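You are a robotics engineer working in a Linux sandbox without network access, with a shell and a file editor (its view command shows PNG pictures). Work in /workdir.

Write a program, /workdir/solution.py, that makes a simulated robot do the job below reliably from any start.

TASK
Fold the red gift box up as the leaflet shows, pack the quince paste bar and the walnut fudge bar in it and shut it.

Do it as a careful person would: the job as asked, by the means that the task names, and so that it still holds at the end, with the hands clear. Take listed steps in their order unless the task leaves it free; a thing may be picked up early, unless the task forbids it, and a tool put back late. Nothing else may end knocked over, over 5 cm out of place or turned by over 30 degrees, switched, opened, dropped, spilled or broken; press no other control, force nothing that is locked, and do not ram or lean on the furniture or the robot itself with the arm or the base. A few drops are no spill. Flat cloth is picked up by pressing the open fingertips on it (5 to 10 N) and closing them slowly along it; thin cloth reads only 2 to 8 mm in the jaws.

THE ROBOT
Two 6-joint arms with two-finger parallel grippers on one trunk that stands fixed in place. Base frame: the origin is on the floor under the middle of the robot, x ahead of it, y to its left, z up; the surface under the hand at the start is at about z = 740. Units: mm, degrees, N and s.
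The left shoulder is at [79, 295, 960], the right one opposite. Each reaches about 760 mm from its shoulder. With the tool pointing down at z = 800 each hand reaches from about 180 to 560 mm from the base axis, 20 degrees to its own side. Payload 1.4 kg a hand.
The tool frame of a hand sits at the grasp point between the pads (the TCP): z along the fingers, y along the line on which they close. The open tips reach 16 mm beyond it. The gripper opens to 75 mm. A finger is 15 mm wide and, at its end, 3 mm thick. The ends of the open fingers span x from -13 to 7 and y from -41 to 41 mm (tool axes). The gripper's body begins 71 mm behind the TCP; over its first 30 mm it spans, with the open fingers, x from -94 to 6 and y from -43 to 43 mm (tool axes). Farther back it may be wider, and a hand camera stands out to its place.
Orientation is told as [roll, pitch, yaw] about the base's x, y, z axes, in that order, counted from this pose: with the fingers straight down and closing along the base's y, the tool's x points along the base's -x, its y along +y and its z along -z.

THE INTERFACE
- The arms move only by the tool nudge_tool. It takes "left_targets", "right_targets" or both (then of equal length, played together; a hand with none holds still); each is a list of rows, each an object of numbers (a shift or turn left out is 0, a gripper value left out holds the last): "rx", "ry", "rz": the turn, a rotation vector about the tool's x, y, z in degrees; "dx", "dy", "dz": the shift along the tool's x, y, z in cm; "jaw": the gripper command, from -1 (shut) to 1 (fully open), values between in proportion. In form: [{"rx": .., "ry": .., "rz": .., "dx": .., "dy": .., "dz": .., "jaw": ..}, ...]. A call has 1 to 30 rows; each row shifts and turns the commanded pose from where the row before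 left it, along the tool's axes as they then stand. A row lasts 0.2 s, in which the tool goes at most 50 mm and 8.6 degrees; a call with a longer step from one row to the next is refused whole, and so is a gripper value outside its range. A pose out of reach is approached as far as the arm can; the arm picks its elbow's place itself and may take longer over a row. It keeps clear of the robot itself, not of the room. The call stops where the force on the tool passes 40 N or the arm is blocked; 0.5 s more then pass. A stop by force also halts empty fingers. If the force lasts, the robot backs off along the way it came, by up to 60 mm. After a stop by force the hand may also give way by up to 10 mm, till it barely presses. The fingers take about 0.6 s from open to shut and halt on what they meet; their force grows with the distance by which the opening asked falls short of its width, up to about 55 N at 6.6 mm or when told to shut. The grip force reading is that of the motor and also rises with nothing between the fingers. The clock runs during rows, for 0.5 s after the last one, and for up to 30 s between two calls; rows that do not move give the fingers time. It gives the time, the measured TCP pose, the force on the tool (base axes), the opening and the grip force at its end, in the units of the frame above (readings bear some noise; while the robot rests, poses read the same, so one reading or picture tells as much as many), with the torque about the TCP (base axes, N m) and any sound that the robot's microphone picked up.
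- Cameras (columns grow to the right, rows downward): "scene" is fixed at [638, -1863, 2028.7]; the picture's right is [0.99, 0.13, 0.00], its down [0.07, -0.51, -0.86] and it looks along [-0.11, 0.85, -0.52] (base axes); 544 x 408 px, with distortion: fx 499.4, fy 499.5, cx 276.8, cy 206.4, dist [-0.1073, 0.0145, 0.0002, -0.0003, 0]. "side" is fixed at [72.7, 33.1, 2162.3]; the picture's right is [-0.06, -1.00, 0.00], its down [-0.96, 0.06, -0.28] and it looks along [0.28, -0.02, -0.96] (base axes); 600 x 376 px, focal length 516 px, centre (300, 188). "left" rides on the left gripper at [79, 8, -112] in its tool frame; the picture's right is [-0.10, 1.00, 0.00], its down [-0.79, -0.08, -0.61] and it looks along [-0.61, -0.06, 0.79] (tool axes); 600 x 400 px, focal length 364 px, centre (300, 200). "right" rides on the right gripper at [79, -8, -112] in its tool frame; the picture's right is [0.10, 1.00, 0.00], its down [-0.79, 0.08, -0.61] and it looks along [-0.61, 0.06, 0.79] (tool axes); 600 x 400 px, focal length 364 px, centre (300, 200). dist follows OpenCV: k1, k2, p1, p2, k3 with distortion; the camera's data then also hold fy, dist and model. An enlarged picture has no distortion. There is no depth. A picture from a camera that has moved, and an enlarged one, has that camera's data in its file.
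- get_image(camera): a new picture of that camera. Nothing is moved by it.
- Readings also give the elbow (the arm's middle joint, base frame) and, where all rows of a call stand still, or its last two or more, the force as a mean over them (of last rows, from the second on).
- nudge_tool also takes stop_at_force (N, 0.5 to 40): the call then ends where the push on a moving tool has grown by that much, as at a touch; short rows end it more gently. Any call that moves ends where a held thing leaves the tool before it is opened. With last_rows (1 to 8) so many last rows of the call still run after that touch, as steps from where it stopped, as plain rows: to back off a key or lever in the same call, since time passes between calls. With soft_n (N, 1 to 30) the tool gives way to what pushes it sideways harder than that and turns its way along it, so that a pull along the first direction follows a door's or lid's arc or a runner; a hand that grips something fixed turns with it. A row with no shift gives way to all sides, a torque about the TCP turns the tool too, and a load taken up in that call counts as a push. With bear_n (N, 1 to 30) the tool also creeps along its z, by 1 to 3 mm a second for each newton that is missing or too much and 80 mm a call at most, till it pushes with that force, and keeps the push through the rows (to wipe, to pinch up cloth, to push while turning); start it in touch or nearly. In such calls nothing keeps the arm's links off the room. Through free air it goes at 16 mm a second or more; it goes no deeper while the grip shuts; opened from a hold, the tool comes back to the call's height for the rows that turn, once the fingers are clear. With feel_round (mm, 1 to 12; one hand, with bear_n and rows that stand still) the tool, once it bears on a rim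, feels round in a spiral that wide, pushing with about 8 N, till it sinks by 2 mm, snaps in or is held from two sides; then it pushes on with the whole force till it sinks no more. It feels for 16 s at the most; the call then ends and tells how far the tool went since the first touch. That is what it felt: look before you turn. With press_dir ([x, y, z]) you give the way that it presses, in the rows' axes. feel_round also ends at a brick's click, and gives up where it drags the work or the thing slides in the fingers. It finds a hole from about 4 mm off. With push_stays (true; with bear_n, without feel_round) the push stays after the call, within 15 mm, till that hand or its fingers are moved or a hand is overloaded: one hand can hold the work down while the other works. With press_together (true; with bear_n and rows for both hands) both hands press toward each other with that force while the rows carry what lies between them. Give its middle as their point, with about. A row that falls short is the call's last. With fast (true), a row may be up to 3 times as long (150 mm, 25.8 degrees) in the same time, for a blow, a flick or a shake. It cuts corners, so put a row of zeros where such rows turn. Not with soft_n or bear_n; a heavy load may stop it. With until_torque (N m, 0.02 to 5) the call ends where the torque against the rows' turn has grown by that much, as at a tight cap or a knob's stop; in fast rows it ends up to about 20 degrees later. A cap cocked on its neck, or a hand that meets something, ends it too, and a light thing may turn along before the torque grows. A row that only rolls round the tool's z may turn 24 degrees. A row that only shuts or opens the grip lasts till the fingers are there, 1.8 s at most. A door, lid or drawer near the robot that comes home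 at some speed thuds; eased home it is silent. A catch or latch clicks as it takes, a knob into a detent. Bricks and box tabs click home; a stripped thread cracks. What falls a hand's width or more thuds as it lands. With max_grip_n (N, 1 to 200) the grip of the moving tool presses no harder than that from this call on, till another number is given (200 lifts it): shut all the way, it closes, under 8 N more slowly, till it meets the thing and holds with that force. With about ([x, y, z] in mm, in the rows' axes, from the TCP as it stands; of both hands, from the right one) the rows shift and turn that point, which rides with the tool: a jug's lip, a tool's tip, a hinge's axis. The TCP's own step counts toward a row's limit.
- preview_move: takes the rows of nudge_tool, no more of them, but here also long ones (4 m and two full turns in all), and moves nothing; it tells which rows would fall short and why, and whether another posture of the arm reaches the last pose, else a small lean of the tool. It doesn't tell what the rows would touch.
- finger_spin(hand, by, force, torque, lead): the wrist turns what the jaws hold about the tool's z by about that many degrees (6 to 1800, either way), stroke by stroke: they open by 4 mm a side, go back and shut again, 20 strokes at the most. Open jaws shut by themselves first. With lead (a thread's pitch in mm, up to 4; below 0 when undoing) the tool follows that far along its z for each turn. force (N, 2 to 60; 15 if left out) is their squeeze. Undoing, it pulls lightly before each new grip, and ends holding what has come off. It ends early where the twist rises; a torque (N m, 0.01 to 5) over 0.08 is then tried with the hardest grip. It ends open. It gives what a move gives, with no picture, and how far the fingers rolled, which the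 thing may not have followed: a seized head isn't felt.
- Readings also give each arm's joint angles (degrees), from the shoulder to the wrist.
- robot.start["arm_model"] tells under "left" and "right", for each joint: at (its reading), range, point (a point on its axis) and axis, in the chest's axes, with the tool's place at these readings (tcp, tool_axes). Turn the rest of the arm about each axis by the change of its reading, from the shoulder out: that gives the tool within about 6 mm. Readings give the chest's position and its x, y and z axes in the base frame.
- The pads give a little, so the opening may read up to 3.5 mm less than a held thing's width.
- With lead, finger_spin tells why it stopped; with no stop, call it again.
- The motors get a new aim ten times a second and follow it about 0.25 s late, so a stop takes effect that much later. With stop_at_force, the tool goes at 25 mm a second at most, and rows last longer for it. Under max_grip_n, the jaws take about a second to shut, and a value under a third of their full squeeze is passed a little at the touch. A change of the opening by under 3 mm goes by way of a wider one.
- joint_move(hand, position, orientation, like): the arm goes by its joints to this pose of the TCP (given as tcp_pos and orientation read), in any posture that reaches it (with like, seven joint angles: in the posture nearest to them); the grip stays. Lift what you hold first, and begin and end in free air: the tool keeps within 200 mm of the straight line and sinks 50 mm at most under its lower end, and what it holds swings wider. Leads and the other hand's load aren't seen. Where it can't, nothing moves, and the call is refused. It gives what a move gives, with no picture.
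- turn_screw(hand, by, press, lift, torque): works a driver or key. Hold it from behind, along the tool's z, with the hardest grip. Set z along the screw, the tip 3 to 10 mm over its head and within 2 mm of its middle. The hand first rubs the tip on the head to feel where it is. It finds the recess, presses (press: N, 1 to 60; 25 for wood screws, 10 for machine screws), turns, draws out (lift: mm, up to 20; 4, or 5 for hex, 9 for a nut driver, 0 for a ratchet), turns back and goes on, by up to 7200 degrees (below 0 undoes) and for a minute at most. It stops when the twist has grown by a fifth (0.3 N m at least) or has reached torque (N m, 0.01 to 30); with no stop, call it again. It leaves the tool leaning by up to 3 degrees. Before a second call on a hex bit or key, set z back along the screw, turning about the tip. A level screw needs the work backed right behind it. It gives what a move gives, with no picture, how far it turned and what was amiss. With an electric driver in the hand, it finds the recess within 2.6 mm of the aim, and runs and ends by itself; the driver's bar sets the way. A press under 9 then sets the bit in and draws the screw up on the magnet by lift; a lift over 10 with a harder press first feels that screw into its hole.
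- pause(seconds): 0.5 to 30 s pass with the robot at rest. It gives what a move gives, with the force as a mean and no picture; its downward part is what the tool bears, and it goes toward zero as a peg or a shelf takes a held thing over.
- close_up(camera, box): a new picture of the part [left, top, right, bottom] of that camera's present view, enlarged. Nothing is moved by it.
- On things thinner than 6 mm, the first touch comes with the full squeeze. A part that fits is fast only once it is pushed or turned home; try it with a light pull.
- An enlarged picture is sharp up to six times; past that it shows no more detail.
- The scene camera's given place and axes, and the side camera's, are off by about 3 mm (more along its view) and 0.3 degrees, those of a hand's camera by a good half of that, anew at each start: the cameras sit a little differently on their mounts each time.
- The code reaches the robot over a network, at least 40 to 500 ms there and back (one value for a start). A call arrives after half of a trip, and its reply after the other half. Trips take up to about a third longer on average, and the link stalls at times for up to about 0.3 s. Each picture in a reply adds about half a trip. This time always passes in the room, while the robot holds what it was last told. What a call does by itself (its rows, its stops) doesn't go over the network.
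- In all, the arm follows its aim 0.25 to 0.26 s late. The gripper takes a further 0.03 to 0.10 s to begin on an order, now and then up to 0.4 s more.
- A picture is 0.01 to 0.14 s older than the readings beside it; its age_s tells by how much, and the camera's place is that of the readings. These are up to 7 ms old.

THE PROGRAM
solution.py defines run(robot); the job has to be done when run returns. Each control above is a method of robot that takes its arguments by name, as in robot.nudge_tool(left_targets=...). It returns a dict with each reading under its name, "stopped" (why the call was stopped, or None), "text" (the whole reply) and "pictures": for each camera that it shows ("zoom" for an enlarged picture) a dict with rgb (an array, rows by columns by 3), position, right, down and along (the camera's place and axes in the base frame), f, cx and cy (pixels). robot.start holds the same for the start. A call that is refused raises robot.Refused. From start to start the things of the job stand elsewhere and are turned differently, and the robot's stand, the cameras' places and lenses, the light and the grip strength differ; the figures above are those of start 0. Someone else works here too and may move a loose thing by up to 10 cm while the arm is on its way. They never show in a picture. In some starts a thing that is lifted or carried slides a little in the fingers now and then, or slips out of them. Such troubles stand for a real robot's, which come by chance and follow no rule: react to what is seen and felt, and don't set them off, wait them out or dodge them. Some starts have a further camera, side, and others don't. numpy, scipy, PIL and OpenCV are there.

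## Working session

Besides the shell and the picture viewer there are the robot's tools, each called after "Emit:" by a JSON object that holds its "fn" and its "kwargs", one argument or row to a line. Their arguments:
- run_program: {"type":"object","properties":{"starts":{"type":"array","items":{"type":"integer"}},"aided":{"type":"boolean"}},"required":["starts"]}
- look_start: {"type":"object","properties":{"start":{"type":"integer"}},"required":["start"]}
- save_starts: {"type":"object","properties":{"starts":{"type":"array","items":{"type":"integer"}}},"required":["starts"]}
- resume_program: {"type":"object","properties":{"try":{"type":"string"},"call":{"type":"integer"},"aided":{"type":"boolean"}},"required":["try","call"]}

Start 0 reads:
time_s: 0.0
left_tcp_pos: [322.2, 227.6, 950.5]
left_orientation: [0.0, 0.2, -0.4]
left_wrist_force: [-0.8, 0.7, -0.2]
left_wrist_torque: [0.03, 0.0, 0.01]
left_width: 75.0
left_grip_force: 0.0
left_joint angles: [13.3, 9.8, 0.0, 100.6, 69.7, 90.0, 12.9]
left_elbow: [123.4, 285.0, 1221.8]
right_tcp_pos: [368.0, -458.9, 952.4]
right_orientation: [-1.2, -0.5, -0.8]
right_wrist_force: [0.2, 0.3, -1.1]
right_wrist_torque: [-0.01, 0.01, 0.02]
right_width: 75.0
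right_grip_force: 0.1
right_joint angles: [-24.0, 24.7, 0.0, 80.7, 73.7, 90.9, -23.2]
right_elbow: [180.4, -354.4, 1201.1]
chest position: [-0.2, -0.0, 960.0]
chest axes: [[1.0, 0.0, 0.0], [0.0, 1.0, 0.0], [0.0, 0.0, 1.0]]
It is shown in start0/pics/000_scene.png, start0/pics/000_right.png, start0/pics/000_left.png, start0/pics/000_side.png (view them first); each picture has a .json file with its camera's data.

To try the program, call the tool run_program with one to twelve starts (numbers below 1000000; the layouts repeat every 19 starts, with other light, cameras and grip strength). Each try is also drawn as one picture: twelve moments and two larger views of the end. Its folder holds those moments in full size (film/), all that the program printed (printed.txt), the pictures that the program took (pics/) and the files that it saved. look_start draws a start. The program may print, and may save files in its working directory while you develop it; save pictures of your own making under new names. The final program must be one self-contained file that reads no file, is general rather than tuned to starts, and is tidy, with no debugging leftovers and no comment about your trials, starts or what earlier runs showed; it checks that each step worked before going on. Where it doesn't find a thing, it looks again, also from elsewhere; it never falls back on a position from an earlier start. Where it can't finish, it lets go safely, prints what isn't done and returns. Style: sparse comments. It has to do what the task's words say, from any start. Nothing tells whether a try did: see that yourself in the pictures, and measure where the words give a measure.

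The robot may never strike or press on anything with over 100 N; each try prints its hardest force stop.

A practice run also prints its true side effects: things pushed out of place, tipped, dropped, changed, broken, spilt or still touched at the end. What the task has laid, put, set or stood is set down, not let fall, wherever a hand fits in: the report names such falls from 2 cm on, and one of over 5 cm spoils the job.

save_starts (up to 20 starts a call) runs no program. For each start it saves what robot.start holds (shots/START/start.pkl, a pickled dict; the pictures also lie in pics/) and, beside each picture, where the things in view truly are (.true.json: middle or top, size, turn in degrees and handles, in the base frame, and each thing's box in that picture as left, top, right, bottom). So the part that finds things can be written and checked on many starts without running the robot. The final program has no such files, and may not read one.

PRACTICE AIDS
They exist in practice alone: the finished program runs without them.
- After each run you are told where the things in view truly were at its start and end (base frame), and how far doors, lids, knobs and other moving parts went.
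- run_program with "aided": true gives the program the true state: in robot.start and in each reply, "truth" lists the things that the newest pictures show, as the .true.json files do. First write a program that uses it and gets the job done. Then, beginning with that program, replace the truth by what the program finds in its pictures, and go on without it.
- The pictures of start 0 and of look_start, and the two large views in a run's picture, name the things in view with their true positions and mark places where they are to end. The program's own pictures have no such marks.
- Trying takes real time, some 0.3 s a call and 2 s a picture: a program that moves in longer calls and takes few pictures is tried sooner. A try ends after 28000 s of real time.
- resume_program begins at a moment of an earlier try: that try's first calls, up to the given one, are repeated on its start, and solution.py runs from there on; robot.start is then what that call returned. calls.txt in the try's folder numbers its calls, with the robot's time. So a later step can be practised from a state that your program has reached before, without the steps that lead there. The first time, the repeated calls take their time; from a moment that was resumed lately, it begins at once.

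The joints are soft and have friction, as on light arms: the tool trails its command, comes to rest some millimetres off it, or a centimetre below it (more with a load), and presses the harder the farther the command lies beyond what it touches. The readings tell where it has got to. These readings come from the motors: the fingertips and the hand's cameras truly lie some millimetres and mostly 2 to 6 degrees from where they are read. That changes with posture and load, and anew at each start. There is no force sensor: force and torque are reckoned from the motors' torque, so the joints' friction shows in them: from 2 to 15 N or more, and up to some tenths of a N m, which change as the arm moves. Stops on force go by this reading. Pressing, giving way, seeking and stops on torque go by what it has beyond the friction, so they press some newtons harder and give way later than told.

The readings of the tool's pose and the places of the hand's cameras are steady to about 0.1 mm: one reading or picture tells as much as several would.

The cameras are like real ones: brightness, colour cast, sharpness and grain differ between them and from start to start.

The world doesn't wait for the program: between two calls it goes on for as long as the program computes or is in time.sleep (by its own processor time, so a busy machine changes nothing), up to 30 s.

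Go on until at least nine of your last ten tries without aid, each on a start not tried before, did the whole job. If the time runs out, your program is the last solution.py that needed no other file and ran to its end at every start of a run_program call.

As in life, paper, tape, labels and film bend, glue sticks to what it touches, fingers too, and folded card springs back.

```bash
cd /workdir; ls -laR . | head -50; for f in start0/pics/*.json; do echo $f; cat $f; echo; done; nproc; free -g; python3 -V
```

```text
.:
total 16
drwxr-xr-x  4 agent agent 4096 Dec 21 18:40 .
drwxr-xr-x 22 root  root  4096 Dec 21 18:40 ..
drwxr-xr-x  2 agent agent 4096 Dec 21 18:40 pics
drwxr-xr-x  3 agent agent 4096 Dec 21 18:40 start0

./pics:
total 8
drwxr-xr-x 2 agent agent 4096 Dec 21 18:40 .
drwxr-xr-x 4 agent agent 4096 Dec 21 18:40 ..

./start0:
total 12
drwxr-xr-x 3 agent agent 4096 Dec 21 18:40 .
drwxr-xr-x 4 agent agent 4096 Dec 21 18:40 ..
drwxr-xr-x 2 agent agent 4096 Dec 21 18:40 pics

./start0/pics:
total 1236
drwxr-xr-x 2 agent agent   4096 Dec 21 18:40 .
drwxr-xr-x 3 agent agent   4096 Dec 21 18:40 ..
-rw-r--r-- 1 agent agent    197 Jan  1  1970 000_left.json
-rw-r--r-- 1 agent agent 299008 Jan  1  1970 000_left.png
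-rw-r--r-- 1 agent agent    198 Jan  1  1970 000_right.json
-rw-r--r-- 1 agent agent 287967 Jan  1  1970 000_right.png
-rw-r--r-- 1 agent agent    275 Jan  1  1970 000_scene.json
-rw-r--r-- 1 agent agent 314631 Jan  1  1970 000_scene.png
-rw-r--r-- 1 agent agent    193 Jan  1  1970 000_side.json
-rw-r--r-- 1 agent agent 333876 Jan  1  1970 000_side.png
start0/pics/000_left.json
{"position": [242.8, 236.3, 1062.5], "right": [0.1033, 0.9946, -0.0009], "down": [0.7888, -0.0814, 0.6093], "along": [0.6059, -0.0637, -0.793], "f": 363.5, "cx": 300.0, "cy": 200.0, "age_s": 0.025}
start0/pics/000_right.json
{"position": [287.1, -461.6, 1063.8], "right": [-0.0845, 0.9962, -0.0222], "down": [0.7827, 0.0801, 0.6173], "along": [0.6167, 0.0347, -0.7864], "f": 363.5, "cx": 300.0, "cy": 200.0, "age_s": 0.046}
start0/pics/000_scene.json
{"position": [638.0, -1863.0, 2028.7], "right": [0.992, 0.1266, 0.0], "down": [0.0655, -0.5131, -0.8558], "along": [-0.1084, 0.8489, -0.5173], "f": 499.4, "cx": 276.8, "cy": 206.4, "fy": 499.5, "dist": [-0.1073, 0.0145, 0.0002, -0.0003, 0], "model": "radial", "age_s": 0.027}
start0/pics/000_side.json
{"position": [72.7, 33.1, 2162.3], "right": [-0.0573, -0.9984, 0.0], "down": [-0.9585, 0.055, -0.2796], "along": [0.2791, -0.016, -0.9601], "f": 516.5, "cx": 300.0, "cy": 188.0, "age_s": 0.033}
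2
               total        used        free      shared  buff/cache   available
Mem:               3           0           3           0           0           3
Swap:              0           0           0
Python 3.13.15
```

View /workdir/start0/pics/000_scene.png

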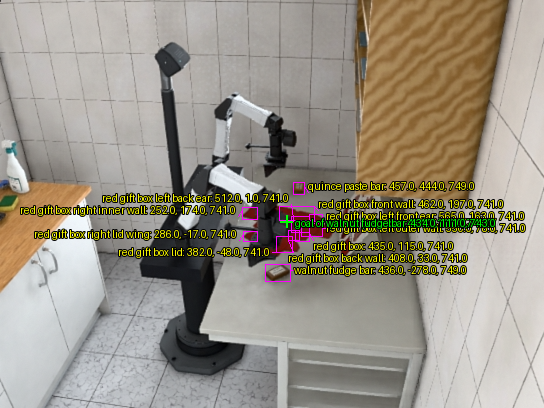

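View /workdir/start0/pics/000_right.png

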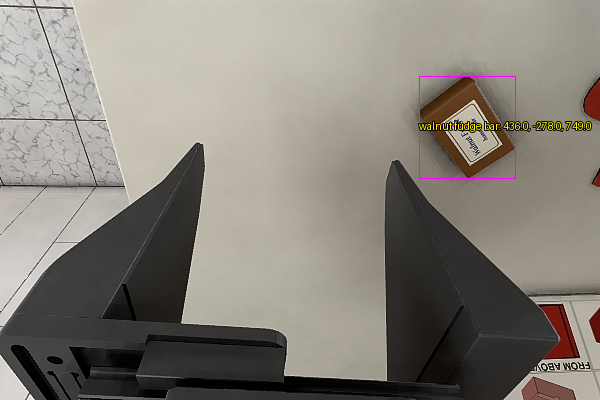

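View /workdir/start0/pics/000_left.png

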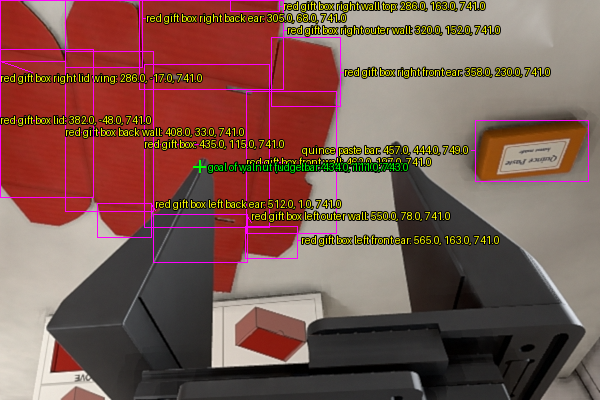

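View /workdir/start0/pics/000_side.png

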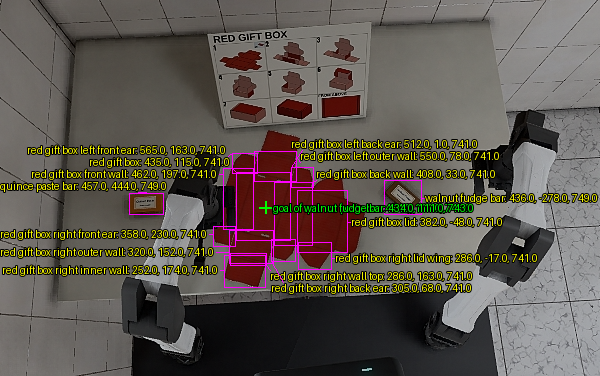

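Emit:
{"fn": "save_starts", "kwargs": {
  "starts": [0,1,2,3,4,5,6,7,8,9,10,11,12,13,14,15,16,17,18]
}}

```text
shots/0: start.pkl, pics/000_scene.true.json, pics/000_right.true.json, pics/000_left.true.json, pics/000_side.true.json
shots/1: start.pkl, pics/000_scene.true.json, pics/000_right.true.json, pics/000_left.true.json, pics/000_side.true.json
shots/2: start.pkl, pics/000_scene.true.json, pics/000_right.true.json, pics/000_left.true.json, pics/000_side.true.json
shots/3: start.pkl, pics/000_scene.true.json, pics/000_right.true.json, pics/000_left.true.json, pics/000_side.true.json
shots/4: start.pkl, pics/000_scene.true.json, pics/000_right.true.json, pics/000_left.true.json, pics/000_side.true.json
shots/5: start.pkl, pics/000_scene.true.json, pics/000_right.true.json, pics/000_left.true.json, pics/000_side.true.json
shots/6: start.pkl, pics/000_scene.true.json, pics/000_right.true.json, pics/000_left.true.json, pics/000_side.true.json
shots/7: start.pkl, pics/000_scene.true.json, pics/000_right.true.json, pics/000_left.true.json, pics/000_side.true.json
shots/8: start.pkl, pics/000_scene.true.json, pics/000_right.true.json, pics/000_left.true.json, pics/000_side.true.json
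shots/9: start.pkl, pics/000_scene.true.json, pics/000_right.true.json, pics/000_left.true.json, pics/000_side.true.json
shots/10: start.pkl, pics/000_scene.true.json, pics/000_right.true.json, pics/000_left.true.json, pics/000_side.true.json
shots/11: start.pkl, pics/000_scene.true.json, pics/000_right.true.json, pics/000_left.true.json, pics/000_side.true.json
shots/12: start.pkl, pics/000_scene.true.json, pics/000_right.true.json, pics/000_left.true.json, pics/000_side.true.json
shots/13: start.pkl, pics/000_scene.true.json, pics/000_right.true.json, pics/000_left.true.json, pics/000_side.true.json
shots/14: start.pkl, pics/000_scene.true.json, pics/000_right.true.json, pics/000_left.true.json, pics/000_side.true.json
shots/15: start.pkl, pics/000_scene.true.json, pics/000_right.true.json, pics/000_left.true.json, pics/000_side.true.json
shots/16: start.pkl, pics/000_scene.true.json, pics/000_right.true.json, pics/000_left.true.json, pics/000_side.true.json
shots/17: start.pkl, pics/000_scene.true.json, pics/000_right.true.json, pics/000_left.true.json, pics/000_side.true.json
shots/18: start.pkl, pics/000_scene.true.json, pics/000_right.true.json, pics/000_left.true.json, pics/000_side.true.json
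```

```bash
cd /workdir; ls -R shots/0; cat shots/0/pics/000_side.true.json; echo; python3 -c "
import pickle
s=pickle.load(open('shots/0/start.pkl','rb'))
for k,v in s.items():
    if k=='pictures':
        for c,p in v.items(): print(c,{a:(b if a!='rgb' else b.shape) for a,b in p.items()})
    else: print(k,v)
"
```

```text
shots/0:
pics
start.pkl

shots/0/pics:
000_left.json
000_left.png
000_left.true.json
000_right.json
000_right.png
000_right.true.json
000_scene.json
000_scene.png
000_scene.true.json
000_side.json
000_side.png
000_side.true.json
{"time_s": 0.0, "things": [{"name": "red gift box", "centre": [435.0, 115.0, 741.0], "size": [176.0, 108.0, 3.0], "yaw": 162.0, "tilt": 0, "foot_top_z": [740.0, 743.0], "box": [236, 172, 290, 240]}, {"name": "quince paste bar", "centre": [457.0, 444.0, 749.0], "size": [90.0, 52.0, 19.0], "yaw": -89.0, "tilt": 0, "foot_top_z": [740.0, 759.0], "box": [129, 193, 163, 214]}, {"name": "red gift box inside", "top": [434.0, 111.0, 743.0], "size": [132.0, 81.0], "yaw": 162.0}, {"name": "walnut fudge bar", "centre": [436.0, -278.0, 749.0], "size": [90.0, 52.0, 19.0], "yaw": -136.0, "tilt": 0, "foot_top_z": [740.0, 759.0], "box": [384, 180, 421, 214]}, {"name": "red gift box right front ear", "centre": [358.0, 230.0, 741.0], "handles": [[339.0, 232.0, 741.0]], "moves": "turns", "axis": [0.31, 0.95, 0.0], "pivot": [381.0, 224.0, 741.0], "now": -0.0, "shut_open": [90.0, 0.0], "box": [213, 226, 235, 246]}, {"name": "red gift box right wall top", "centre": [286.0, 163.0, 741.0], "moves": "turns", "axis": [0.31, 0.95, 0.0], "pivot": [289.0, 162.0, 741.0], "now": 0.0, "shut_open": [90.0, 0.0], "box": [230, 253, 266, 265]}, {"name": "red gift box right outer wall", "centre": [320.0, 152.0, 741.0], "moves": "turns", "axis": [0.31, 0.95, 0.0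], "pivot": [351.0, 142.0, 741.0], "now": -0.0, "shut_open": [90.0, 0.0], "box": [229, 230, 273, 263]}, {"name": "red gift box right inner wall", "centre": [252.0, 174.0, 741.0], "handles": [[229.0, 182.0, 741.0]], "moves": "turns", "axis": [0.31, 0.95, 0.0], "pivot": [283.0, 164.0, 741.0], "now": 0.0, "shut_open": [90.0, 0.0], "box": [224, 255, 265, 287]}, {"name": "red gift box front wall", "centre": [462.0, 197.0, 741.0], "moves": "turns", "axis": [0.95, -0.31, 0.0], "pivot": [452.0, 167.0, 741.0], "now": 0.0, "shut_open": [90.0, 0.0], "box": [223, 168, 253, 229]}, {"name": "red gift box right back ear", "centre": [305.0, 68.0, 741.0], "handles": [[289.0, 77.0, 741.0]], "moves": "turns", "axis": [0.31, 0.95, 0.0], "pivot": [328.0, 58.0, 741.0], "now": 0.0, "shut_open": [90.0, 0.0], "box": [271, 239, 295, 261]}, {"name": "red gift box back wall", "centre": [408.0, 33.0, 741.0], "moves": "turns", "axis": [-0.95, 0.31, 0.0], "pivot": [419.0, 64.0, 741.0], "now": -0.0, "shut_open": [90.0, 0.0], "box": [274, 182, 312, 245]}, {"name": "red gift box right lid wing", "centre": [286.0, -17.0, 741.0], "handles": [[260.0, -19.0, 741.0]], "moves": "turns", "axis": [0.31, 0.95, 0.0], "pivot": [310.0, -23.0, 741.0], "now": 0.0, "shut_open": [90.0, 0.0], "box": [298, 242, 331, 269]}, {"name": "red gift box left front ear", "centre": [565.0, 163.0, 741.0], "handles": [[581.0, 153.0, 741.0]], "moves": "turns", "axis": [-0.31, -0.95, 0.0], "pivot": [543.0, 172.0, 741.0], "now": -0.0, "shut_open": [90.0, 0.0], "box": [232, 153, 257, 173]}, {"name": "red gift box left outer wall", "centre": [550.0, 78.0, 741.0], "moves": "turns", "axis": [-0.31, -0.95, 0.0], "pivot": [519.0, 88.0, 741.0], "now": -0.0, "shut_open": [90.0, 0.0], "box": [254, 151, 296, 181]}, {"name": "red gift box lid", "centre":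 [382.0, -48.0, 741.0], "moves": "turns", "axis": [-0.95, 0.31, 0.0], "pivot": [399.0, 2.0, 741.0], "now": -0.0, "shut_open": [90.0, 0.0], "box": [297, 190, 347, 252]}, {"name": "red gift box left back ear", "centre": [512.0, 1.0, 741.0], "handles": [[531.0, -1.0, 741.0]], "moves": "turns", "axis": [-0.31, -0.95, 0.0], "pivot": [489.0, 6.0, 741.0], "now": 0.0, "shut_open": [90.0, 0.0], "box": [291, 167, 313, 187]}]}
stopped None
text time_s: 0.0
left_tcp_pos: [322.2, 227.6, 950.5]
left_orientation: [0.0, 0.2, -0.4]
left_wrist_force: [-0.8, 0.7, -0.2]
left_wrist_torque: [0.03, 0.0, 0.01]
left_width: 75.0
left_grip_force: 0.0
left_joint angles: [13.3, 9.8, 0.0, 100.6, 69.7, 90.0, 12.9]
left_elbow: [123.4, 285.0, 1221.8]
right_tcp_pos: [368.0, -458.9, 952.4]
right_orientation: [-1.2, -0.5, -0.8]
right_wrist_force: [0.2, 0.3, -1.1]
right_wrist_torque: [-0.01, 0.01, 0.02]
right_width: 75.0
right_grip_force: 0.1
right_joint angles: [-24.0, 24.7, 0.0, 80.7, 73.7, 90.9, -23.2]
right_elbow: [180.4, -354.4, 1201.1]
chest position: [-0.2, -0.0, 960.0]
chest axes: [[1.0, 0.0, 0.0], [0.0, 1.0, 0.0], [0.0, 0.0, 1.0]]
time_s 0.0
left_tcp_pos [322.2, 227.6, 950.5]
left_orientation [0.0, 0.2, -0.4]
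left_wrist_force [-0.8, 0.7, -0.2]
left_wrist_torque [0.03, 0.0, 0.01]
left_width 75.0
left_grip_force 0.0
left_joint angles [13.3, 9.8, 0.0, 100.6, 69.7, 90.0, 12.9]
left_elbow [123.4, 285.0, 1221.8]
right_tcp_pos [368.0, -458.9, 952.4]
right_orientation [-1.2, -0.5, -0.8]
right_wrist_force [0.2, 0.3, -1.1]
right_wrist_torque [-0.01, 0.01, 0.02]
right_width 75.0
right_grip_force 0.1
right_joint angles [-24.0, 24.7, 0.0, 80.7, 73.7, 90.9, -23.2]
right_elbow [180.4, -354.4, 1201.1]
chest position [-0.2, -0.0, 960.0]
chest axes [[1.0, 0.0, 0.0], [0.0, 1.0, 0.0], [0.0, 0.0, 1.0]]
scene {'position': array([  638. , -1863. ,  2028.7]), 'right': array([0.992 , 0.1266, 0.    ]), 'down': array([ 0.0655, -0.5131, -0.8558]), 'along': array([-0.1084,  0.8489, -0.5173]), 'f': 499.4, 'cx': 276.8, 'cy': 206.4, 'fy': 499.5, 'dist': array([-0.1073,  0.0145,  0.0002, -0.0003,  0.    ]), 'model': 'radial', 'age_s': 0.027, 'rgb': (408, 544, 3)}
right {'position': array([ 287.1, -461.6, 1063.8]), 'right': array([-0.0845,  0.9962, -0.0222]), 'down': array([0.7827, 0.0801, 0.6173]), 'along': array([ 0.6167,  0.0347, -0.7864]), 'f': 363.5, 'cx': 300.0, 'cy': 200.0, 'age_s': 0.046, 'rgb': (400, 600, 3)}
left {'position': array([ 242.8,  236.3, 1062.5]), 'right': array([ 1.033e-01,  9.946e-01, -9.000e-04]), 'down': array([ 0.7888, -0.0814,  0.6093]), 'along': array([ 0.6059, -0.0637, -0.793 ]), 'f': 363.5, 'cx': 300.0, 'cy': 200.0, 'age_s': 0.025, 'rgb': (400, 600, 3)}
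side {'position': array([  72.7,   33.1, 2162.3]), 'right': array([-0.0573, -0.9984,  0.    ]), 'down': array([-0.9585,  0.055 , -0.2796]), 'along': array([ 0.2791, -0.016 , -0.9601]), 'f': 516.5, 'cx': 300.0, 'cy': 188.0, 'age_s': 0.033, 'rgb': (376, 600, 3)}
arm_model {'left': {'at': [13.34, 9.82, 0.0, 100.64, 69.73, 89.95, 12.94], 'range': [[-148.0, 173.0], [-88.0, 118.0], [0.0, 0.0], [2.0, 175.0], [-88.0, 88.0], [2.0, 178.0], [-118.0, 118.0]], 'point': [[60.0, 300.0, -40.9], [79.5, 295.4, 0.0], [79.5, 295.4, 0.0], [123.3, 285.0, 260.1], [367.0, 227.2, 230.7], [405.2, 218.1, 156.6], [366.7, 227.3, 121.4]], 'axis': [[0.0, 0.0, -1.0], [0.2307, 0.973, 0.0], [0.0, 0.0, 0.0], [0.2307, 0.973, 0.0], [0.2307, 0.973, 0.0], [0.973, -0.2307, -0.0034], [0.0035, 0.0001, 1.0]], 'slides': [False, False, False, False, False, False, False], 'tcp': [322.2, 227.6, -9.4], 'tool_axes': [[-1.0, 0.007, 0.0035], [0.007, 1.0, -0.0001], [-0.0035, -0.0001, -1.0]]}, 'right': {'at': [-23.98, 24.67, 0.0, 80.68, 73.71, 90.9, -23.16], 'range': [[-148.0, 173.0], [-88.0, 118.0], [0.0, 0.0], [2.0, 175.0], [-88.0, 88.0], [2.0, 178.0], [-118.0, 118.0]], 'point': [[60.0, -300.0, -40.9], [78.3, -308.1, 0.0], [78.3, -308.1, 0.0], [179.0, -352.9, 239.9], [409.4, -455.3, 232.9], [446.6, -471.9, 159.6], [410.8, -456.6, 123.6]], 'axis': [[0.0, 0.0, 1.0], [0.4064, 0.9137, 0.0], [0.0, 0.0, 0.0], [0.4064, 0.9137, 0.0], [0.4064, 0.9137, 0.0], [-0.9136, 0.4063, -0.0165], [0.0087, -0.021, -0.9997]], 'slides': [False, False, False, False, False, False, False], 'tcp': [367.9, -458.7, -7.7], 'tool_axes': [[-0.9999, 0.0143, -0.009], [0.0145, 0.9997, -0.0209], [0.0087, -0.021, -0.9997]]}}
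```

```bash
cd /workdir; cat > look_truth.py <<'E'
import json,glob,pickle,numpy as np
for s in range(19):
    th={}
    for f in glob.glob(f'shots/{s}/pics/*.true.json'):
        for t in json.load(open(f))['things']: th[t['name']]=t
    st=pickle.load(open(f'shots/{s}/start.pkl','rb'))
    print(s, list(st['pictures']), st['left_tcp_pos'], st['right_tcp_pos'], st['chest position'])
    for n,t in th.items():
        if 'moves' not in t: print('   ',n,{k:v for k,v in t.items() if k not in('name','box')})
    print('    ', [n.replace('red gift box ','') for n,t in th.items() if 'moves' in t].__len__())
E
python3 look_truth.py
```

```text
0 ['scene', 'right', 'left', 'side'] [322.2, 227.6, 950.5] [368.0, -458.9, 952.4] [-0.2, -0.0, 960.0]
    red gift box {'centre': [435.0, 115.0, 741.0], 'size': [176.0, 108.0, 3.0], 'yaw': 162.0, 'tilt': 0, 'foot_top_z': [740.0, 743.0]}
    quince paste bar {'centre': [457.0, 444.0, 749.0], 'size': [90.0, 52.0, 19.0], 'yaw': -89.0, 'tilt': 0, 'foot_top_z': [740.0, 759.0]}
    red gift box inside {'top': [434.0, 111.0, 743.0], 'size': [132.0, 81.0], 'yaw': 162.0}
    walnut fudge bar {'centre': [436.0, -278.0, 749.0], 'size': [90.0, 52.0, 19.0], 'yaw': -136.0, 'tilt': 0, 'foot_top_z': [740.0, 759.0]}
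     12
1 ['scene', 'right', 'left', 'side'] [294.4, 265.8, 974.3] [300.8, -395.4, 949.3] [-0.1, -0.1, 959.7]
    red gift box {'centre': [463.0, 174.0, 741.0], 'size': [176.0, 108.0, 3.0], 'yaw': -92.0, 'tilt': 0, 'foot_top_z': [740.0, 743.0]}
    quince paste bar {'centre': [502.0, 528.0, 749.0], 'size': [90.0, 52.0, 19.0], 'yaw': -118.0, 'tilt': 0, 'foot_top_z': [740.0, 759.0]}
    red gift box inside {'top': [467.0, 173.0, 743.0], 'size': [132.0, 81.0], 'yaw': -92.0}
    walnut fudge bar {'centre': [557.0, -298.0, 749.0], 'size': [90.0, 52.0, 19.0], 'yaw': 82.0, 'tilt': 0, 'foot_top_z': [740.0, 759.0]}
     12
2 ['scene', 'right', 'left', 'side'] [325.9, 521.4, 955.1] [351.5, -177.1, 951.7] [-0.1, -0.0, 960.0]
    red gift box {'centre': [497.0, 45.0, 741.0], 'size': [176.0, 108.0, 3.0], 'yaw': -157.0, 'tilt': 0, 'foot_top_z': [740.0, 743.0]}
    quince paste bar {'centre': [515.0, 239.0, 749.0], 'size': [90.0, 52.0, 19.0], 'yaw': -14.0, 'tilt': 0, 'foot_top_z': [740.0, 759.0]}
    red gift box inside {'top': [499.0, 41.0, 743.0], 'size': [132.0, 81.0], 'yaw': -157.0}
    walnut fudge bar {'centre': [487.0, -376.0, 749.0], 'size': [90.0, 52.0, 19.0], 'yaw': 42.0, 'tilt': 0, 'foot_top_z': [740.0, 759.0]}
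     12
3 ['scene', 'right', 'left', 'side'] [369.5, 456.1, 953.2] [216.3, -501.0, 1005.0] [-0.1, -0.1, 959.9]
    red gift box {'centre': [427.0, -131.0, 741.0], 'size': [176.0, 108.0, 3.0], 'yaw': -100.0, 'tilt': 0, 'foot_top_z': [740.0, 743.0]}
    quince paste bar {'centre': [458.0, 297.0, 749.0], 'size': [90.0, 52.0, 19.0], 'yaw': 46.0, 'tilt': 0, 'foot_top_z': [740.0, 759.0]}
    red gift box inside {'top': [431.0, -131.0, 743.0], 'size': [132.0, 81.0], 'yaw': -100.0}
    walnut fudge bar {'centre': [523.0, -435.0, 749.0], 'size': [90.0, 52.0, 19.0], 'yaw': -40.0, 'tilt': 0, 'foot_top_z': [740.0, 759.0]}
     4
4 ['scene', 'right', 'left', 'side'] [326.3, 81.0, 951.5] [282.1, -178.6, 1011.5] [-0.1, 0.1, 960.0]
    red gift box {'centre': [434.0, -36.0, 741.0], 'size': [176.0, 108.0, 3.0], 'yaw': -34.0, 'tilt': 0, 'foot_top_z': [740.0, 743.0]}
    quince paste bar {'centre': [452.0, 294.0, 749.0], 'size': [90.0, 52.0, 19.0], 'yaw': -84.0, 'tilt': 0, 'foot_top_z': [740.0, 759.0]}
    red gift box inside {'top': [436.0, -33.0, 743.0], 'size': [132.0, 81.0], 'yaw': -34.0}
    walnut fudge bar {'centre': [475.0, -403.0, 749.0], 'size': [90.0, 52.0, 19.0], 'yaw': -110.0, 'tilt': 0, 'foot_top_z': [740.0, 759.0]}
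     12
5 ['scene', 'right', 'left', 'side'] [306.5, 126.9, 951.4] [347.4, -185.1, 951.5] [-0.1, -0.1, 959.9]
    red gift box {'centre': [426.0, 27.0, 741.0], 'size': [176.0, 108.0, 3.0], 'yaw': -126.0, 'tilt': 0, 'foot_top_z': [740.0, 743.0]}
    quince paste bar {'centre': [376.0, 271.0, 749.0], 'size': [90.0, 52.0, 19.0], 'yaw': 133.0, 'tilt': 0, 'foot_top_z': [740.0, 759.0]}
    red gift box inside {'top': [429.0, 24.0, 743.0], 'size': [132.0, 81.0], 'yaw': -126.0}
    walnut fudge bar {'centre': [431.0, -426.0, 749.0], 'size': [90.0, 52.0, 19.0], 'yaw': 148.0, 'tilt': 0, 'foot_top_z': [740.0, 759.0]}
     12
6 ['scene', 'right', 'left', 'side'] [252.2, 590.3, 951.0] [377.3, -438.8, 950.9] [0.2, -0.0, 960.2]
    red gift box {'centre': [447.0, 165.0, 741.0], 'size': [176.0, 108.0, 3.0], 'yaw': -122.0, 'tilt': 0, 'foot_top_z': [740.0, 743.0]}
    quince paste bar {'centre': [642.0, 391.0, 749.0], 'size': [90.0, 52.0, 19.0], 'yaw': -72.0, 'tilt': 0, 'foot_top_z': [740.0, 759.0]}
    red gift box inside {'top': [451.0, 163.0, 743.0], 'size': [132.0, 81.0], 'yaw': -122.0}
    walnut fudge bar {'centre': [502.0, -162.0, 749.0], 'size': [90.0, 52.0, 19.0], 'yaw': 150.0, 'tilt': 0, 'foot_top_z': [740.0, 759.0]}
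     3
7 ['scene', 'right', 'left', 'side'] [238.1, 487.2, 1013.3] [348.9, -486.7, 950.9] [-0.0, 0.0, 960.0]
    red gift box {'centre': [501.0, 67.0, 741.0], 'size': [176.0, 108.0, 3.0], 'yaw': 128.0, 'tilt': 0, 'foot_top_z': [740.0, 743.0]}
    quince paste bar {'centre': [561.0, 396.0, 749.0], 'size': [90.0, 52.0, 19.0], 'yaw': -19.0, 'tilt': 0, 'foot_top_z': [740.0, 759.0]}
    red gift box inside {'top': [498.0, 65.0, 743.0], 'size': [132.0, 81.0], 'yaw': 128.0}
    walnut fudge bar {'centre': [568.0, -261.0, 749.0], 'size': [90.0, 52.0, 19.0], 'yaw': 50.0, 'tilt': 0, 'foot_top_z': [740.0, 759.0]}
     3
8 ['scene', 'right', 'left', 'side'] [315.5, 532.0, 951.8] [300.5, -143.0, 991.7] [-0.1, -0.0, 959.9]
    red gift box {'centre': [459.0, -5.0, 741.0], 'size': [176.0, 108.0, 3.0], 'yaw': 138.0, 'tilt': 0, 'foot_top_z': [740.0, 743.0]}
    quince paste bar {'centre': [347.0, 443.0, 749.0], 'size': [90.0, 52.0, 19.0], 'yaw': 88.0, 'tilt': 0, 'foot_top_z': [740.0, 759.0]}
    red gift box inside {'top': [456.0, -8.0, 743.0], 'size': [132.0, 81.0], 'yaw': 138.0}
    walnut fudge bar {'centre': [284.0, -345.0, 749.0], 'size': [90.0, 52.0, 19.0], 'yaw': 162.0, 'tilt': 0, 'foot_top_z': [740.0, 759.0]}
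     12
9 ['scene', 'right', 'left', 'side'] [351.7, 340.5, 951.8] [307.5, -372.8, 948.6] [-0.0, 0.0, 960.1]
    red gift box {'centre': [361.0, 122.0, 741.0], 'size': [176.0, 108.0, 3.0], 'yaw': -64.0, 'tilt': 0, 'foot_top_z': [740.0, 743.0]}
    quince paste bar {'centre': [380.0, 521.0, 749.0], 'size': [90.0, 52.0, 19.0], 'yaw': 173.0, 'tilt': 0, 'foot_top_z': [740.0, 759.0]}
    red gift box inside {'top': [365.0, 123.0, 743.0], 'size': [132.0, 81.0], 'yaw': -64.0}
    walnut fudge bar {'centre': [328.0, -154.0, 749.0], 'size': [90.0, 52.0, 19.0], 'yaw': -80.0, 'tilt': 0, 'foot_top_z': [740.0, 759.0]}
     12
10 ['scene', 'right', 'left', 'side'] [299.9, 258.5, 950.4] [325.0, -75.4, 951.0] [0.1, -0.0, 959.8]
    red gift box {'centre': [448.0, 83.0, 741.0], 'size': [176.0, 108.0, 3.0], 'yaw': -67.0, 'tilt': 0, 'foot_top_z': [740.0, 743.0]}
    quince paste bar {'centre': [451.0, 516.0, 749.0], 'size': [90.0, 52.0, 19.0], 'yaw': -7.0, 'tilt': 0, 'foot_top_z': [740.0, 759.0]}
    red gift box inside {'top': [452.0, 85.0, 743.0], 'size': [132.0, 81.0], 'yaw': -67.0}
    walnut fudge bar {'centre': [390.0, -251.0, 749.0], 'size': [90.0, 52.0, 19.0], 'yaw': -54.0, 'tilt': 0, 'foot_top_z': [740.0, 759.0]}
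     12
11 ['scene', 'right', 'left', 'side'] [235.6, 497.7, 979.8] [317.0, -94.5, 952.3] [0.1, 0.1, 960.0]
    red gift box {'centre': [420.0, 75.0, 741.0], 'size': [176.0, 108.0, 3.0], 'yaw': -59.0, 'tilt': 0, 'foot_top_z': [740.0, 743.0]}
    quince paste bar {'centre': [486.0, 343.0, 749.0], 'size': [90.0, 52.0, 19.0], 'yaw': -61.0, 'tilt': 0, 'foot_top_z': [740.0, 759.0]}
    red gift box inside {'top': [423.0, 77.0, 743.0], 'size': [132.0, 81.0], 'yaw': -59.0}
    walnut fudge bar {'centre': [338.0, -223.0, 749.0], 'size': [90.0, 52.0, 19.0], 'yaw': 87.0, 'tilt': 0, 'foot_top_z': [740.0, 759.0]}
     12
12 ['scene', 'right', 'left', 'side'] [284.4, 568.1, 951.1] [289.1, -426.8, 998.6] [0.1, 0.1, 960.0]
    red gift box {'centre': [442.0, 135.0, 741.0], 'size': [176.0, 108.0, 3.0], 'yaw': -96.0, 'tilt': 0, 'foot_top_z': [740.0, 743.0]}
    quince paste bar {'centre': [611.0, 311.0, 749.0], 'size': [90.0, 52.0, 19.0], 'yaw': 65.0, 'tilt': 0, 'foot_top_z': [740.0, 759.0]}
    red gift box inside {'top': [446.0, 135.0, 743.0], 'size': [132.0, 81.0], 'yaw': -96.0}
    walnut fudge bar {'centre': [532.0, -299.0, 749.0], 'size': [90.0, 52.0, 19.0], 'yaw': 38.0, 'tilt': 0, 'foot_top_z': [740.0, 759.0]}
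     4
13 ['scene', 'right', 'left', 'side'] [346.5, 323.5, 975.8] [268.8, 16.9, 952.0] [-0.1, -0.1, 959.9]
    red gift box {'centre': [404.0, 202.0, 741.0], 'size': [176.0, 108.0, 3.0], 'yaw': -60.0, 'tilt': 0, 'foot_top_z': [740.0, 743.0]}
    quince paste bar {'centre': [453.0, 518.0, 749.0], 'size': [90.0, 52.0, 19.0], 'yaw': 40.0, 'tilt': 0, 'foot_top_z': [740.0, 759.0]}
    red gift box inside {'top': [408.0, 204.0, 743.0], 'size': [132.0, 81.0], 'yaw': -60.0}
    walnut fudge bar {'centre': [361.0, -182.0, 749.0], 'size': [90.0, 52.0, 19.0], 'yaw': 0.0, 'tilt': 0, 'foot_top_z': [740.0, 759.0]}
     12
14 ['scene', 'right', 'left', 'side'] [195.9, 514.7, 1025.0] [270.9, -42.5, 982.5] [0.2, 0.1, 960.0]
    red gift box {'centre': [474.0, 206.0, 741.0], 'size': [176.0, 108.0, 3.0], 'yaw': -67.0, 'tilt': 0, 'foot_top_z': [740.0, 743.0]}
    quince paste bar {'centre': [515.0, 434.0, 749.0], 'size': [90.0, 52.0, 19.0], 'yaw': -116.0, 'tilt': 0, 'foot_top_z': [740.0, 759.0]}
    red gift box inside {'top': [477.0, 208.0, 743.0], 'size': [132.0, 81.0], 'yaw': -67.0}
    walnut fudge bar {'centre': [407.0, -271.0, 749.0], 'size': [90.0, 52.0, 19.0], 'yaw': 98.0, 'tilt': 0, 'foot_top_z': [740.0, 759.0]}
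     10
15 ['scene', 'right', 'left', 'side'] [361.6, 300.3, 949.8] [297.0, -404.9, 949.8] [-0.0, -0.0, 959.8]
    red gift box {'centre': [425.0, 115.0, 741.0], 'size': [176.0, 108.0, 3.0], 'yaw': -116.0, 'tilt': 0, 'foot_top_z': [740.0, 743.0]}
    quince paste bar {'centre': [482.0, 429.0, 749.0], 'size': [90.0, 52.0, 19.0], 'yaw': 139.0, 'tilt': 0, 'foot_top_z': [740.0, 759.0]}
    red gift box inside {'top': [429.0, 113.0, 743.0], 'size': [132.0, 81.0], 'yaw': -116.0}
    walnut fudge bar {'centre': [601.0, -161.0, 749.0], 'size': [90.0, 52.0, 19.0], 'yaw': 143.0, 'tilt': 0, 'foot_top_z': [740.0, 759.0]}
     12
16 ['scene', 'right', 'left', 'side'] [306.5, 126.7, 951.1] [341.9, -185.8, 952.0] [0.1, 0.1, 959.7]
    red gift box {'centre': [363.0, -12.0, 741.0], 'size': [176.0, 108.0, 3.0], 'yaw': -96.0, 'tilt': 0, 'foot_top_z': [740.0, 743.0]}
    quince paste bar {'centre': [473.0, 336.0, 749.0], 'size': [90.0, 52.0, 19.0], 'yaw': -87.0, 'tilt': 0, 'foot_top_z': [740.0, 759.0]}
    red gift box inside {'top': [367.0, -12.0, 743.0], 'size': [132.0, 81.0], 'yaw': -96.0}
    walnut fudge bar {'centre': [471.0, -267.0, 749.0], 'size': [90.0, 52.0, 19.0], 'yaw': 3.0, 'tilt': 0, 'foot_top_z': [740.0, 759.0]}
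     12
17 ['scene', 'right', 'left', 'side'] [260.2, 88.4, 1010.2] [257.3, -473.0, 979.4] [0.0, 0.1, 960.0]
    red gift box {'centre': [458.0, -45.0, 741.0], 'size': [176.0, 108.0, 3.0], 'yaw': -49.0, 'tilt': 0, 'foot_top_z': [740.0, 743.0]}
    quince paste bar {'centre': [435.0, 341.0, 749.0], 'size': [90.0, 52.0, 19.0], 'yaw': -130.0, 'tilt': 0, 'foot_top_z': [740.0, 759.0]}
    red gift box inside {'top': [461.0, -43.0, 743.0], 'size': [132.0, 81.0], 'yaw': -49.0}
    walnut fudge bar {'centre': [392.0, -300.0, 749.0], 'size': [90.0, 52.0, 19.0], 'yaw': -36.0, 'tilt': 0, 'foot_top_z': [740.0, 759.0]}
     11
18 ['scene', 'right', 'left', 'side'] [330.4, 215.5, 994.7] [308.7, -123.0, 950.6] [-0.2, 0.0, 960.0]
    red gift box {'centre': [345.0, 61.0, 741.0], 'size': [176.0, 108.0, 3.0], 'yaw': -65.0, 'tilt': 0, 'foot_top_z': [740.0, 743.0]}
    quince paste bar {'centre': [288.0, 321.0, 749.0], 'size': [90.0, 52.0, 19.0], 'yaw': -3.0, 'tilt': 0, 'foot_top_z': [740.0, 759.0]}
    red gift box inside {'top': [349.0, 62.0, 743.0], 'size': [132.0, 81.0], 'yaw': -65.0}
    walnut fudge bar {'centre': [330.0, -336.0, 749.0], 'size': [90.0, 52.0, 19.0], 'yaw': 119.0, 'tilt': 0, 'foot_top_z': [740.0, 759.0]}
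     12
```

```bash
cd /workdir; python3 -c "
from PIL import Image
ims=[Image.open(f'shots/{s}/pics/000_side.png').convert('RGB') for s in range(19)]
for k in range(3):
  W=Image.new('RGB',(1800,376*3))
  for i,im in enumerate(ims[k*9:k*9+9]): W.paste(im.resize((600,376)),((i%3)*600,(i//3)*376))
  W.save(f'pics/sides{k}.png')
print([im.size for im in ims])
"
```

```text
[(600, 376), (600, 376), (600, 376), (600, 376), (600, 376), (600, 376), (600, 376), (600, 376), (600, 376), (600, 376), (600, 376), (600, 376), (600, 376), (600, 376), (600, 376), (600, 376), (600, 376), (600, 376), (600, 376)]
```

View /workdir/pics/sides0.png

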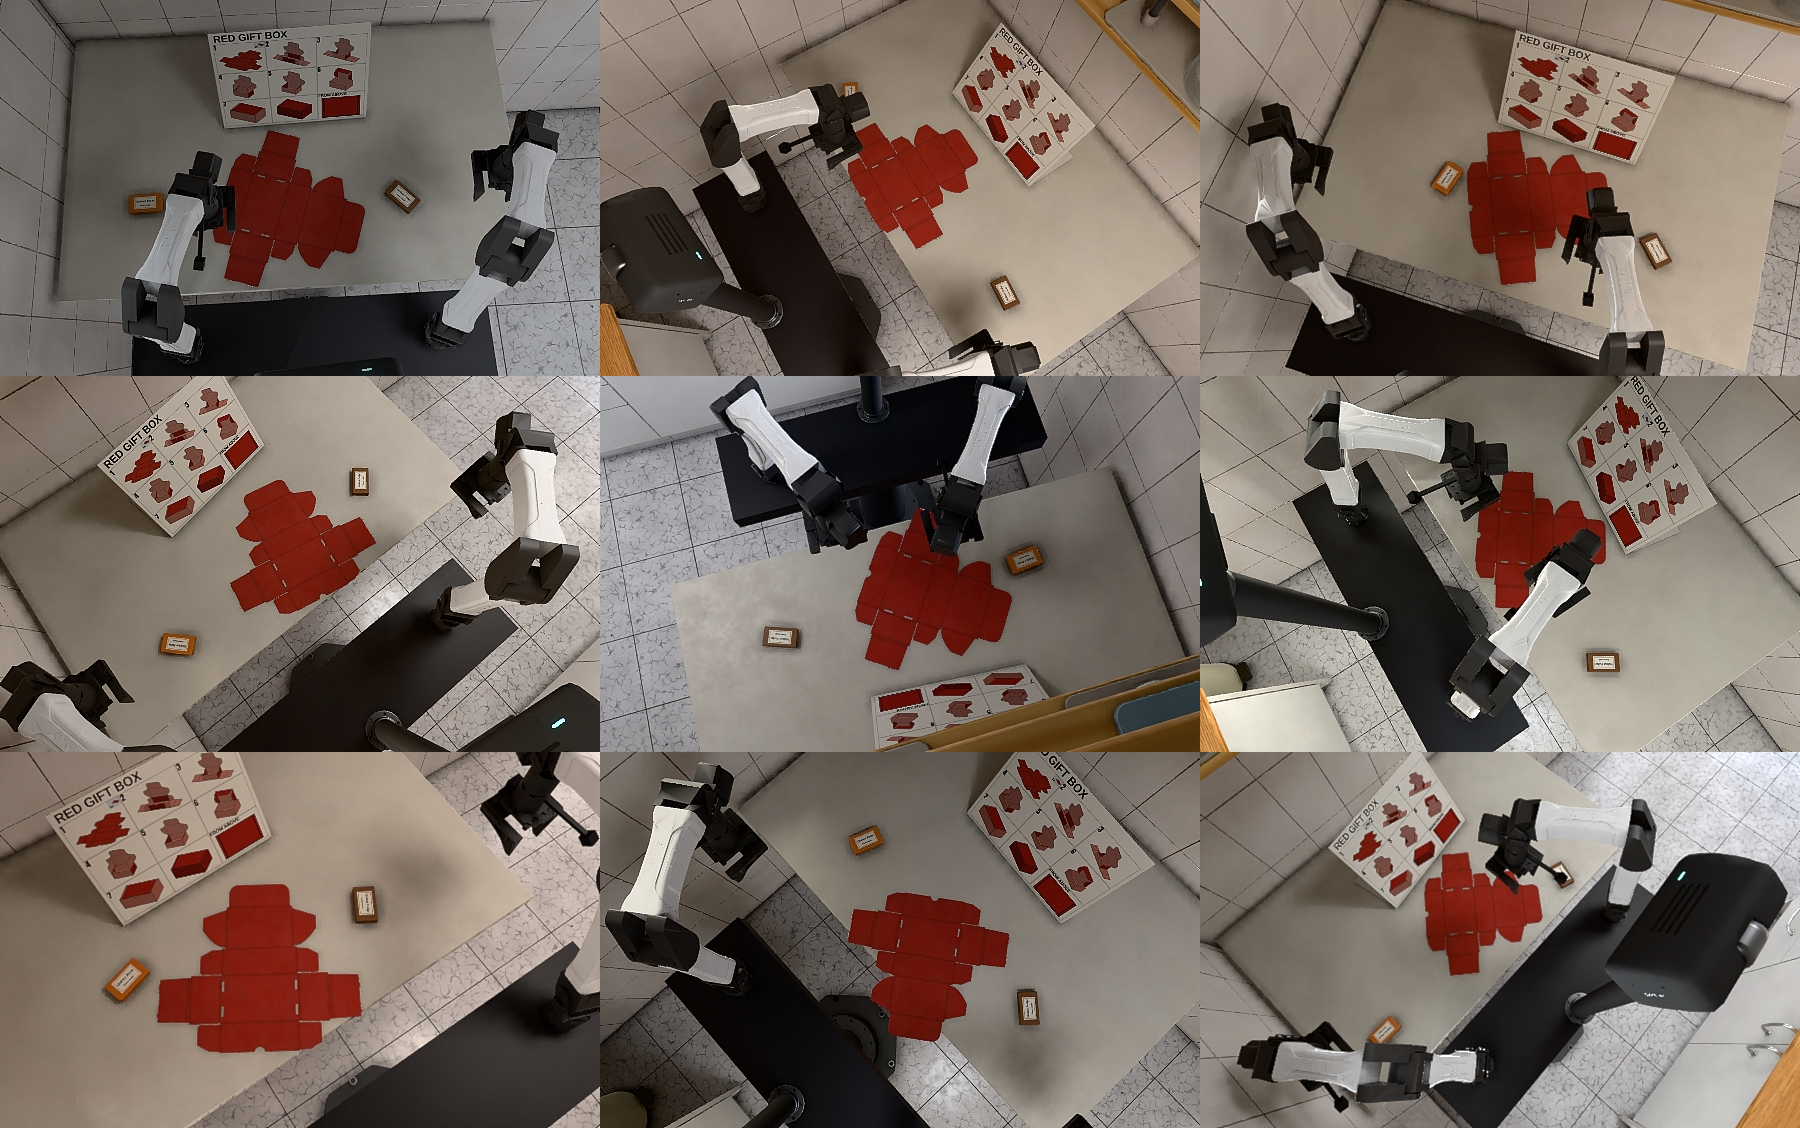

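View /workdir/pics/sides1.png

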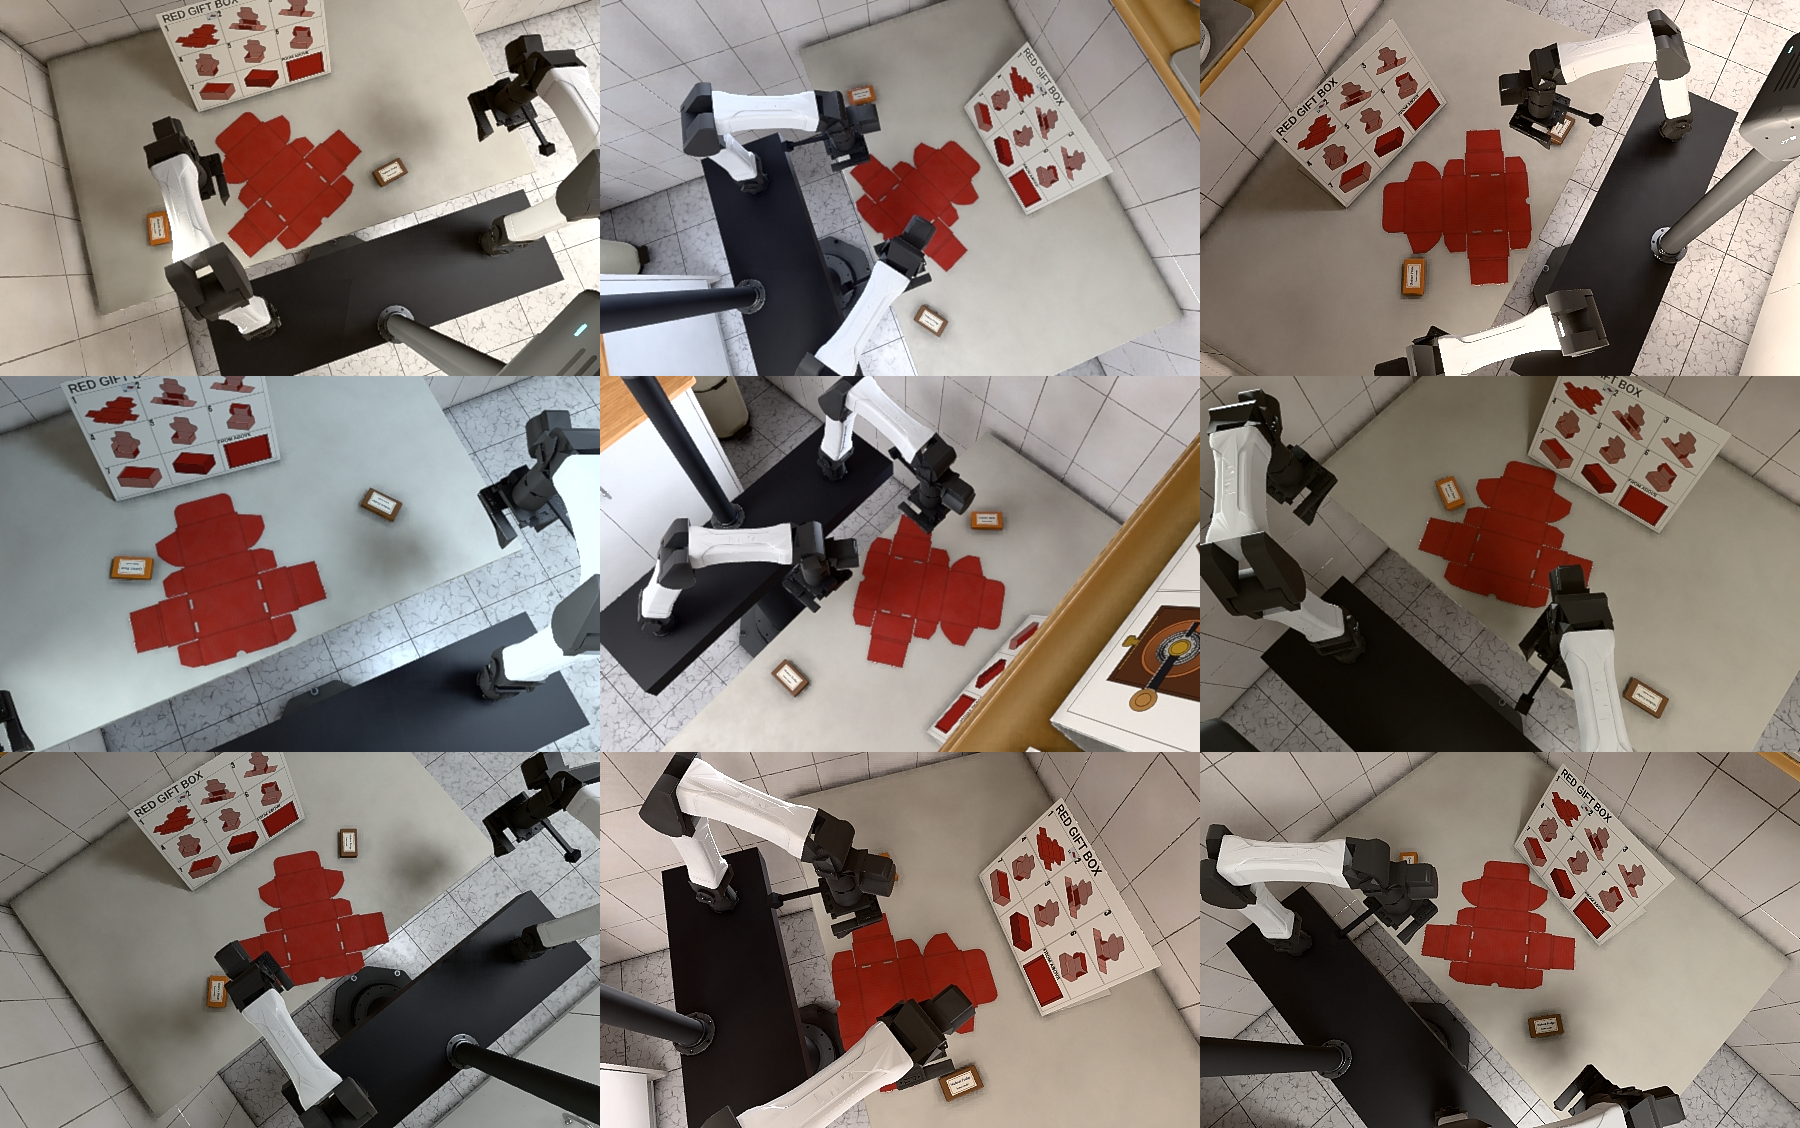

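```bash
cd /workdir; cat > solution.py <<'E'
import numpy as np
from PIL import Image
def run(robot):
    def sv(r,n):
        for c,p in r['pictures'].items():
            Image.fromarray(p['rgb']).save(f'{n}_{c}.png'); print(n,c,p['rgb'].shape,{k:v for k,v in p.items() if k!='rgb'})
    r=robot.close_up(camera='side',box=[200,15,380,135]); sv(r,'leaf'); print(r['text'])
    for i,(x,y) in enumerate([(210,40),(260,35),(310,30),(210,70),(260,65),(310,60),(215,95),(265,92),(312,88)]):
        r=robot.close_up(camera='side',box=[x-2,y-4,x+62,y+38]); sv(r,f'l{i}')
    r=robot.joint_move(hand='left',position=[300,480,950],orientation=[0,0,0]); print(r['text'])
    r=robot.close_up(camera='side',box=[170,120,420,300]); sv(r,'blank')
    print([m for m in dir(robot) if not m.startswith('__')])
    print(r.keys())
    print(robot.start.get('truth'))
E
```

```text
(no output)
```

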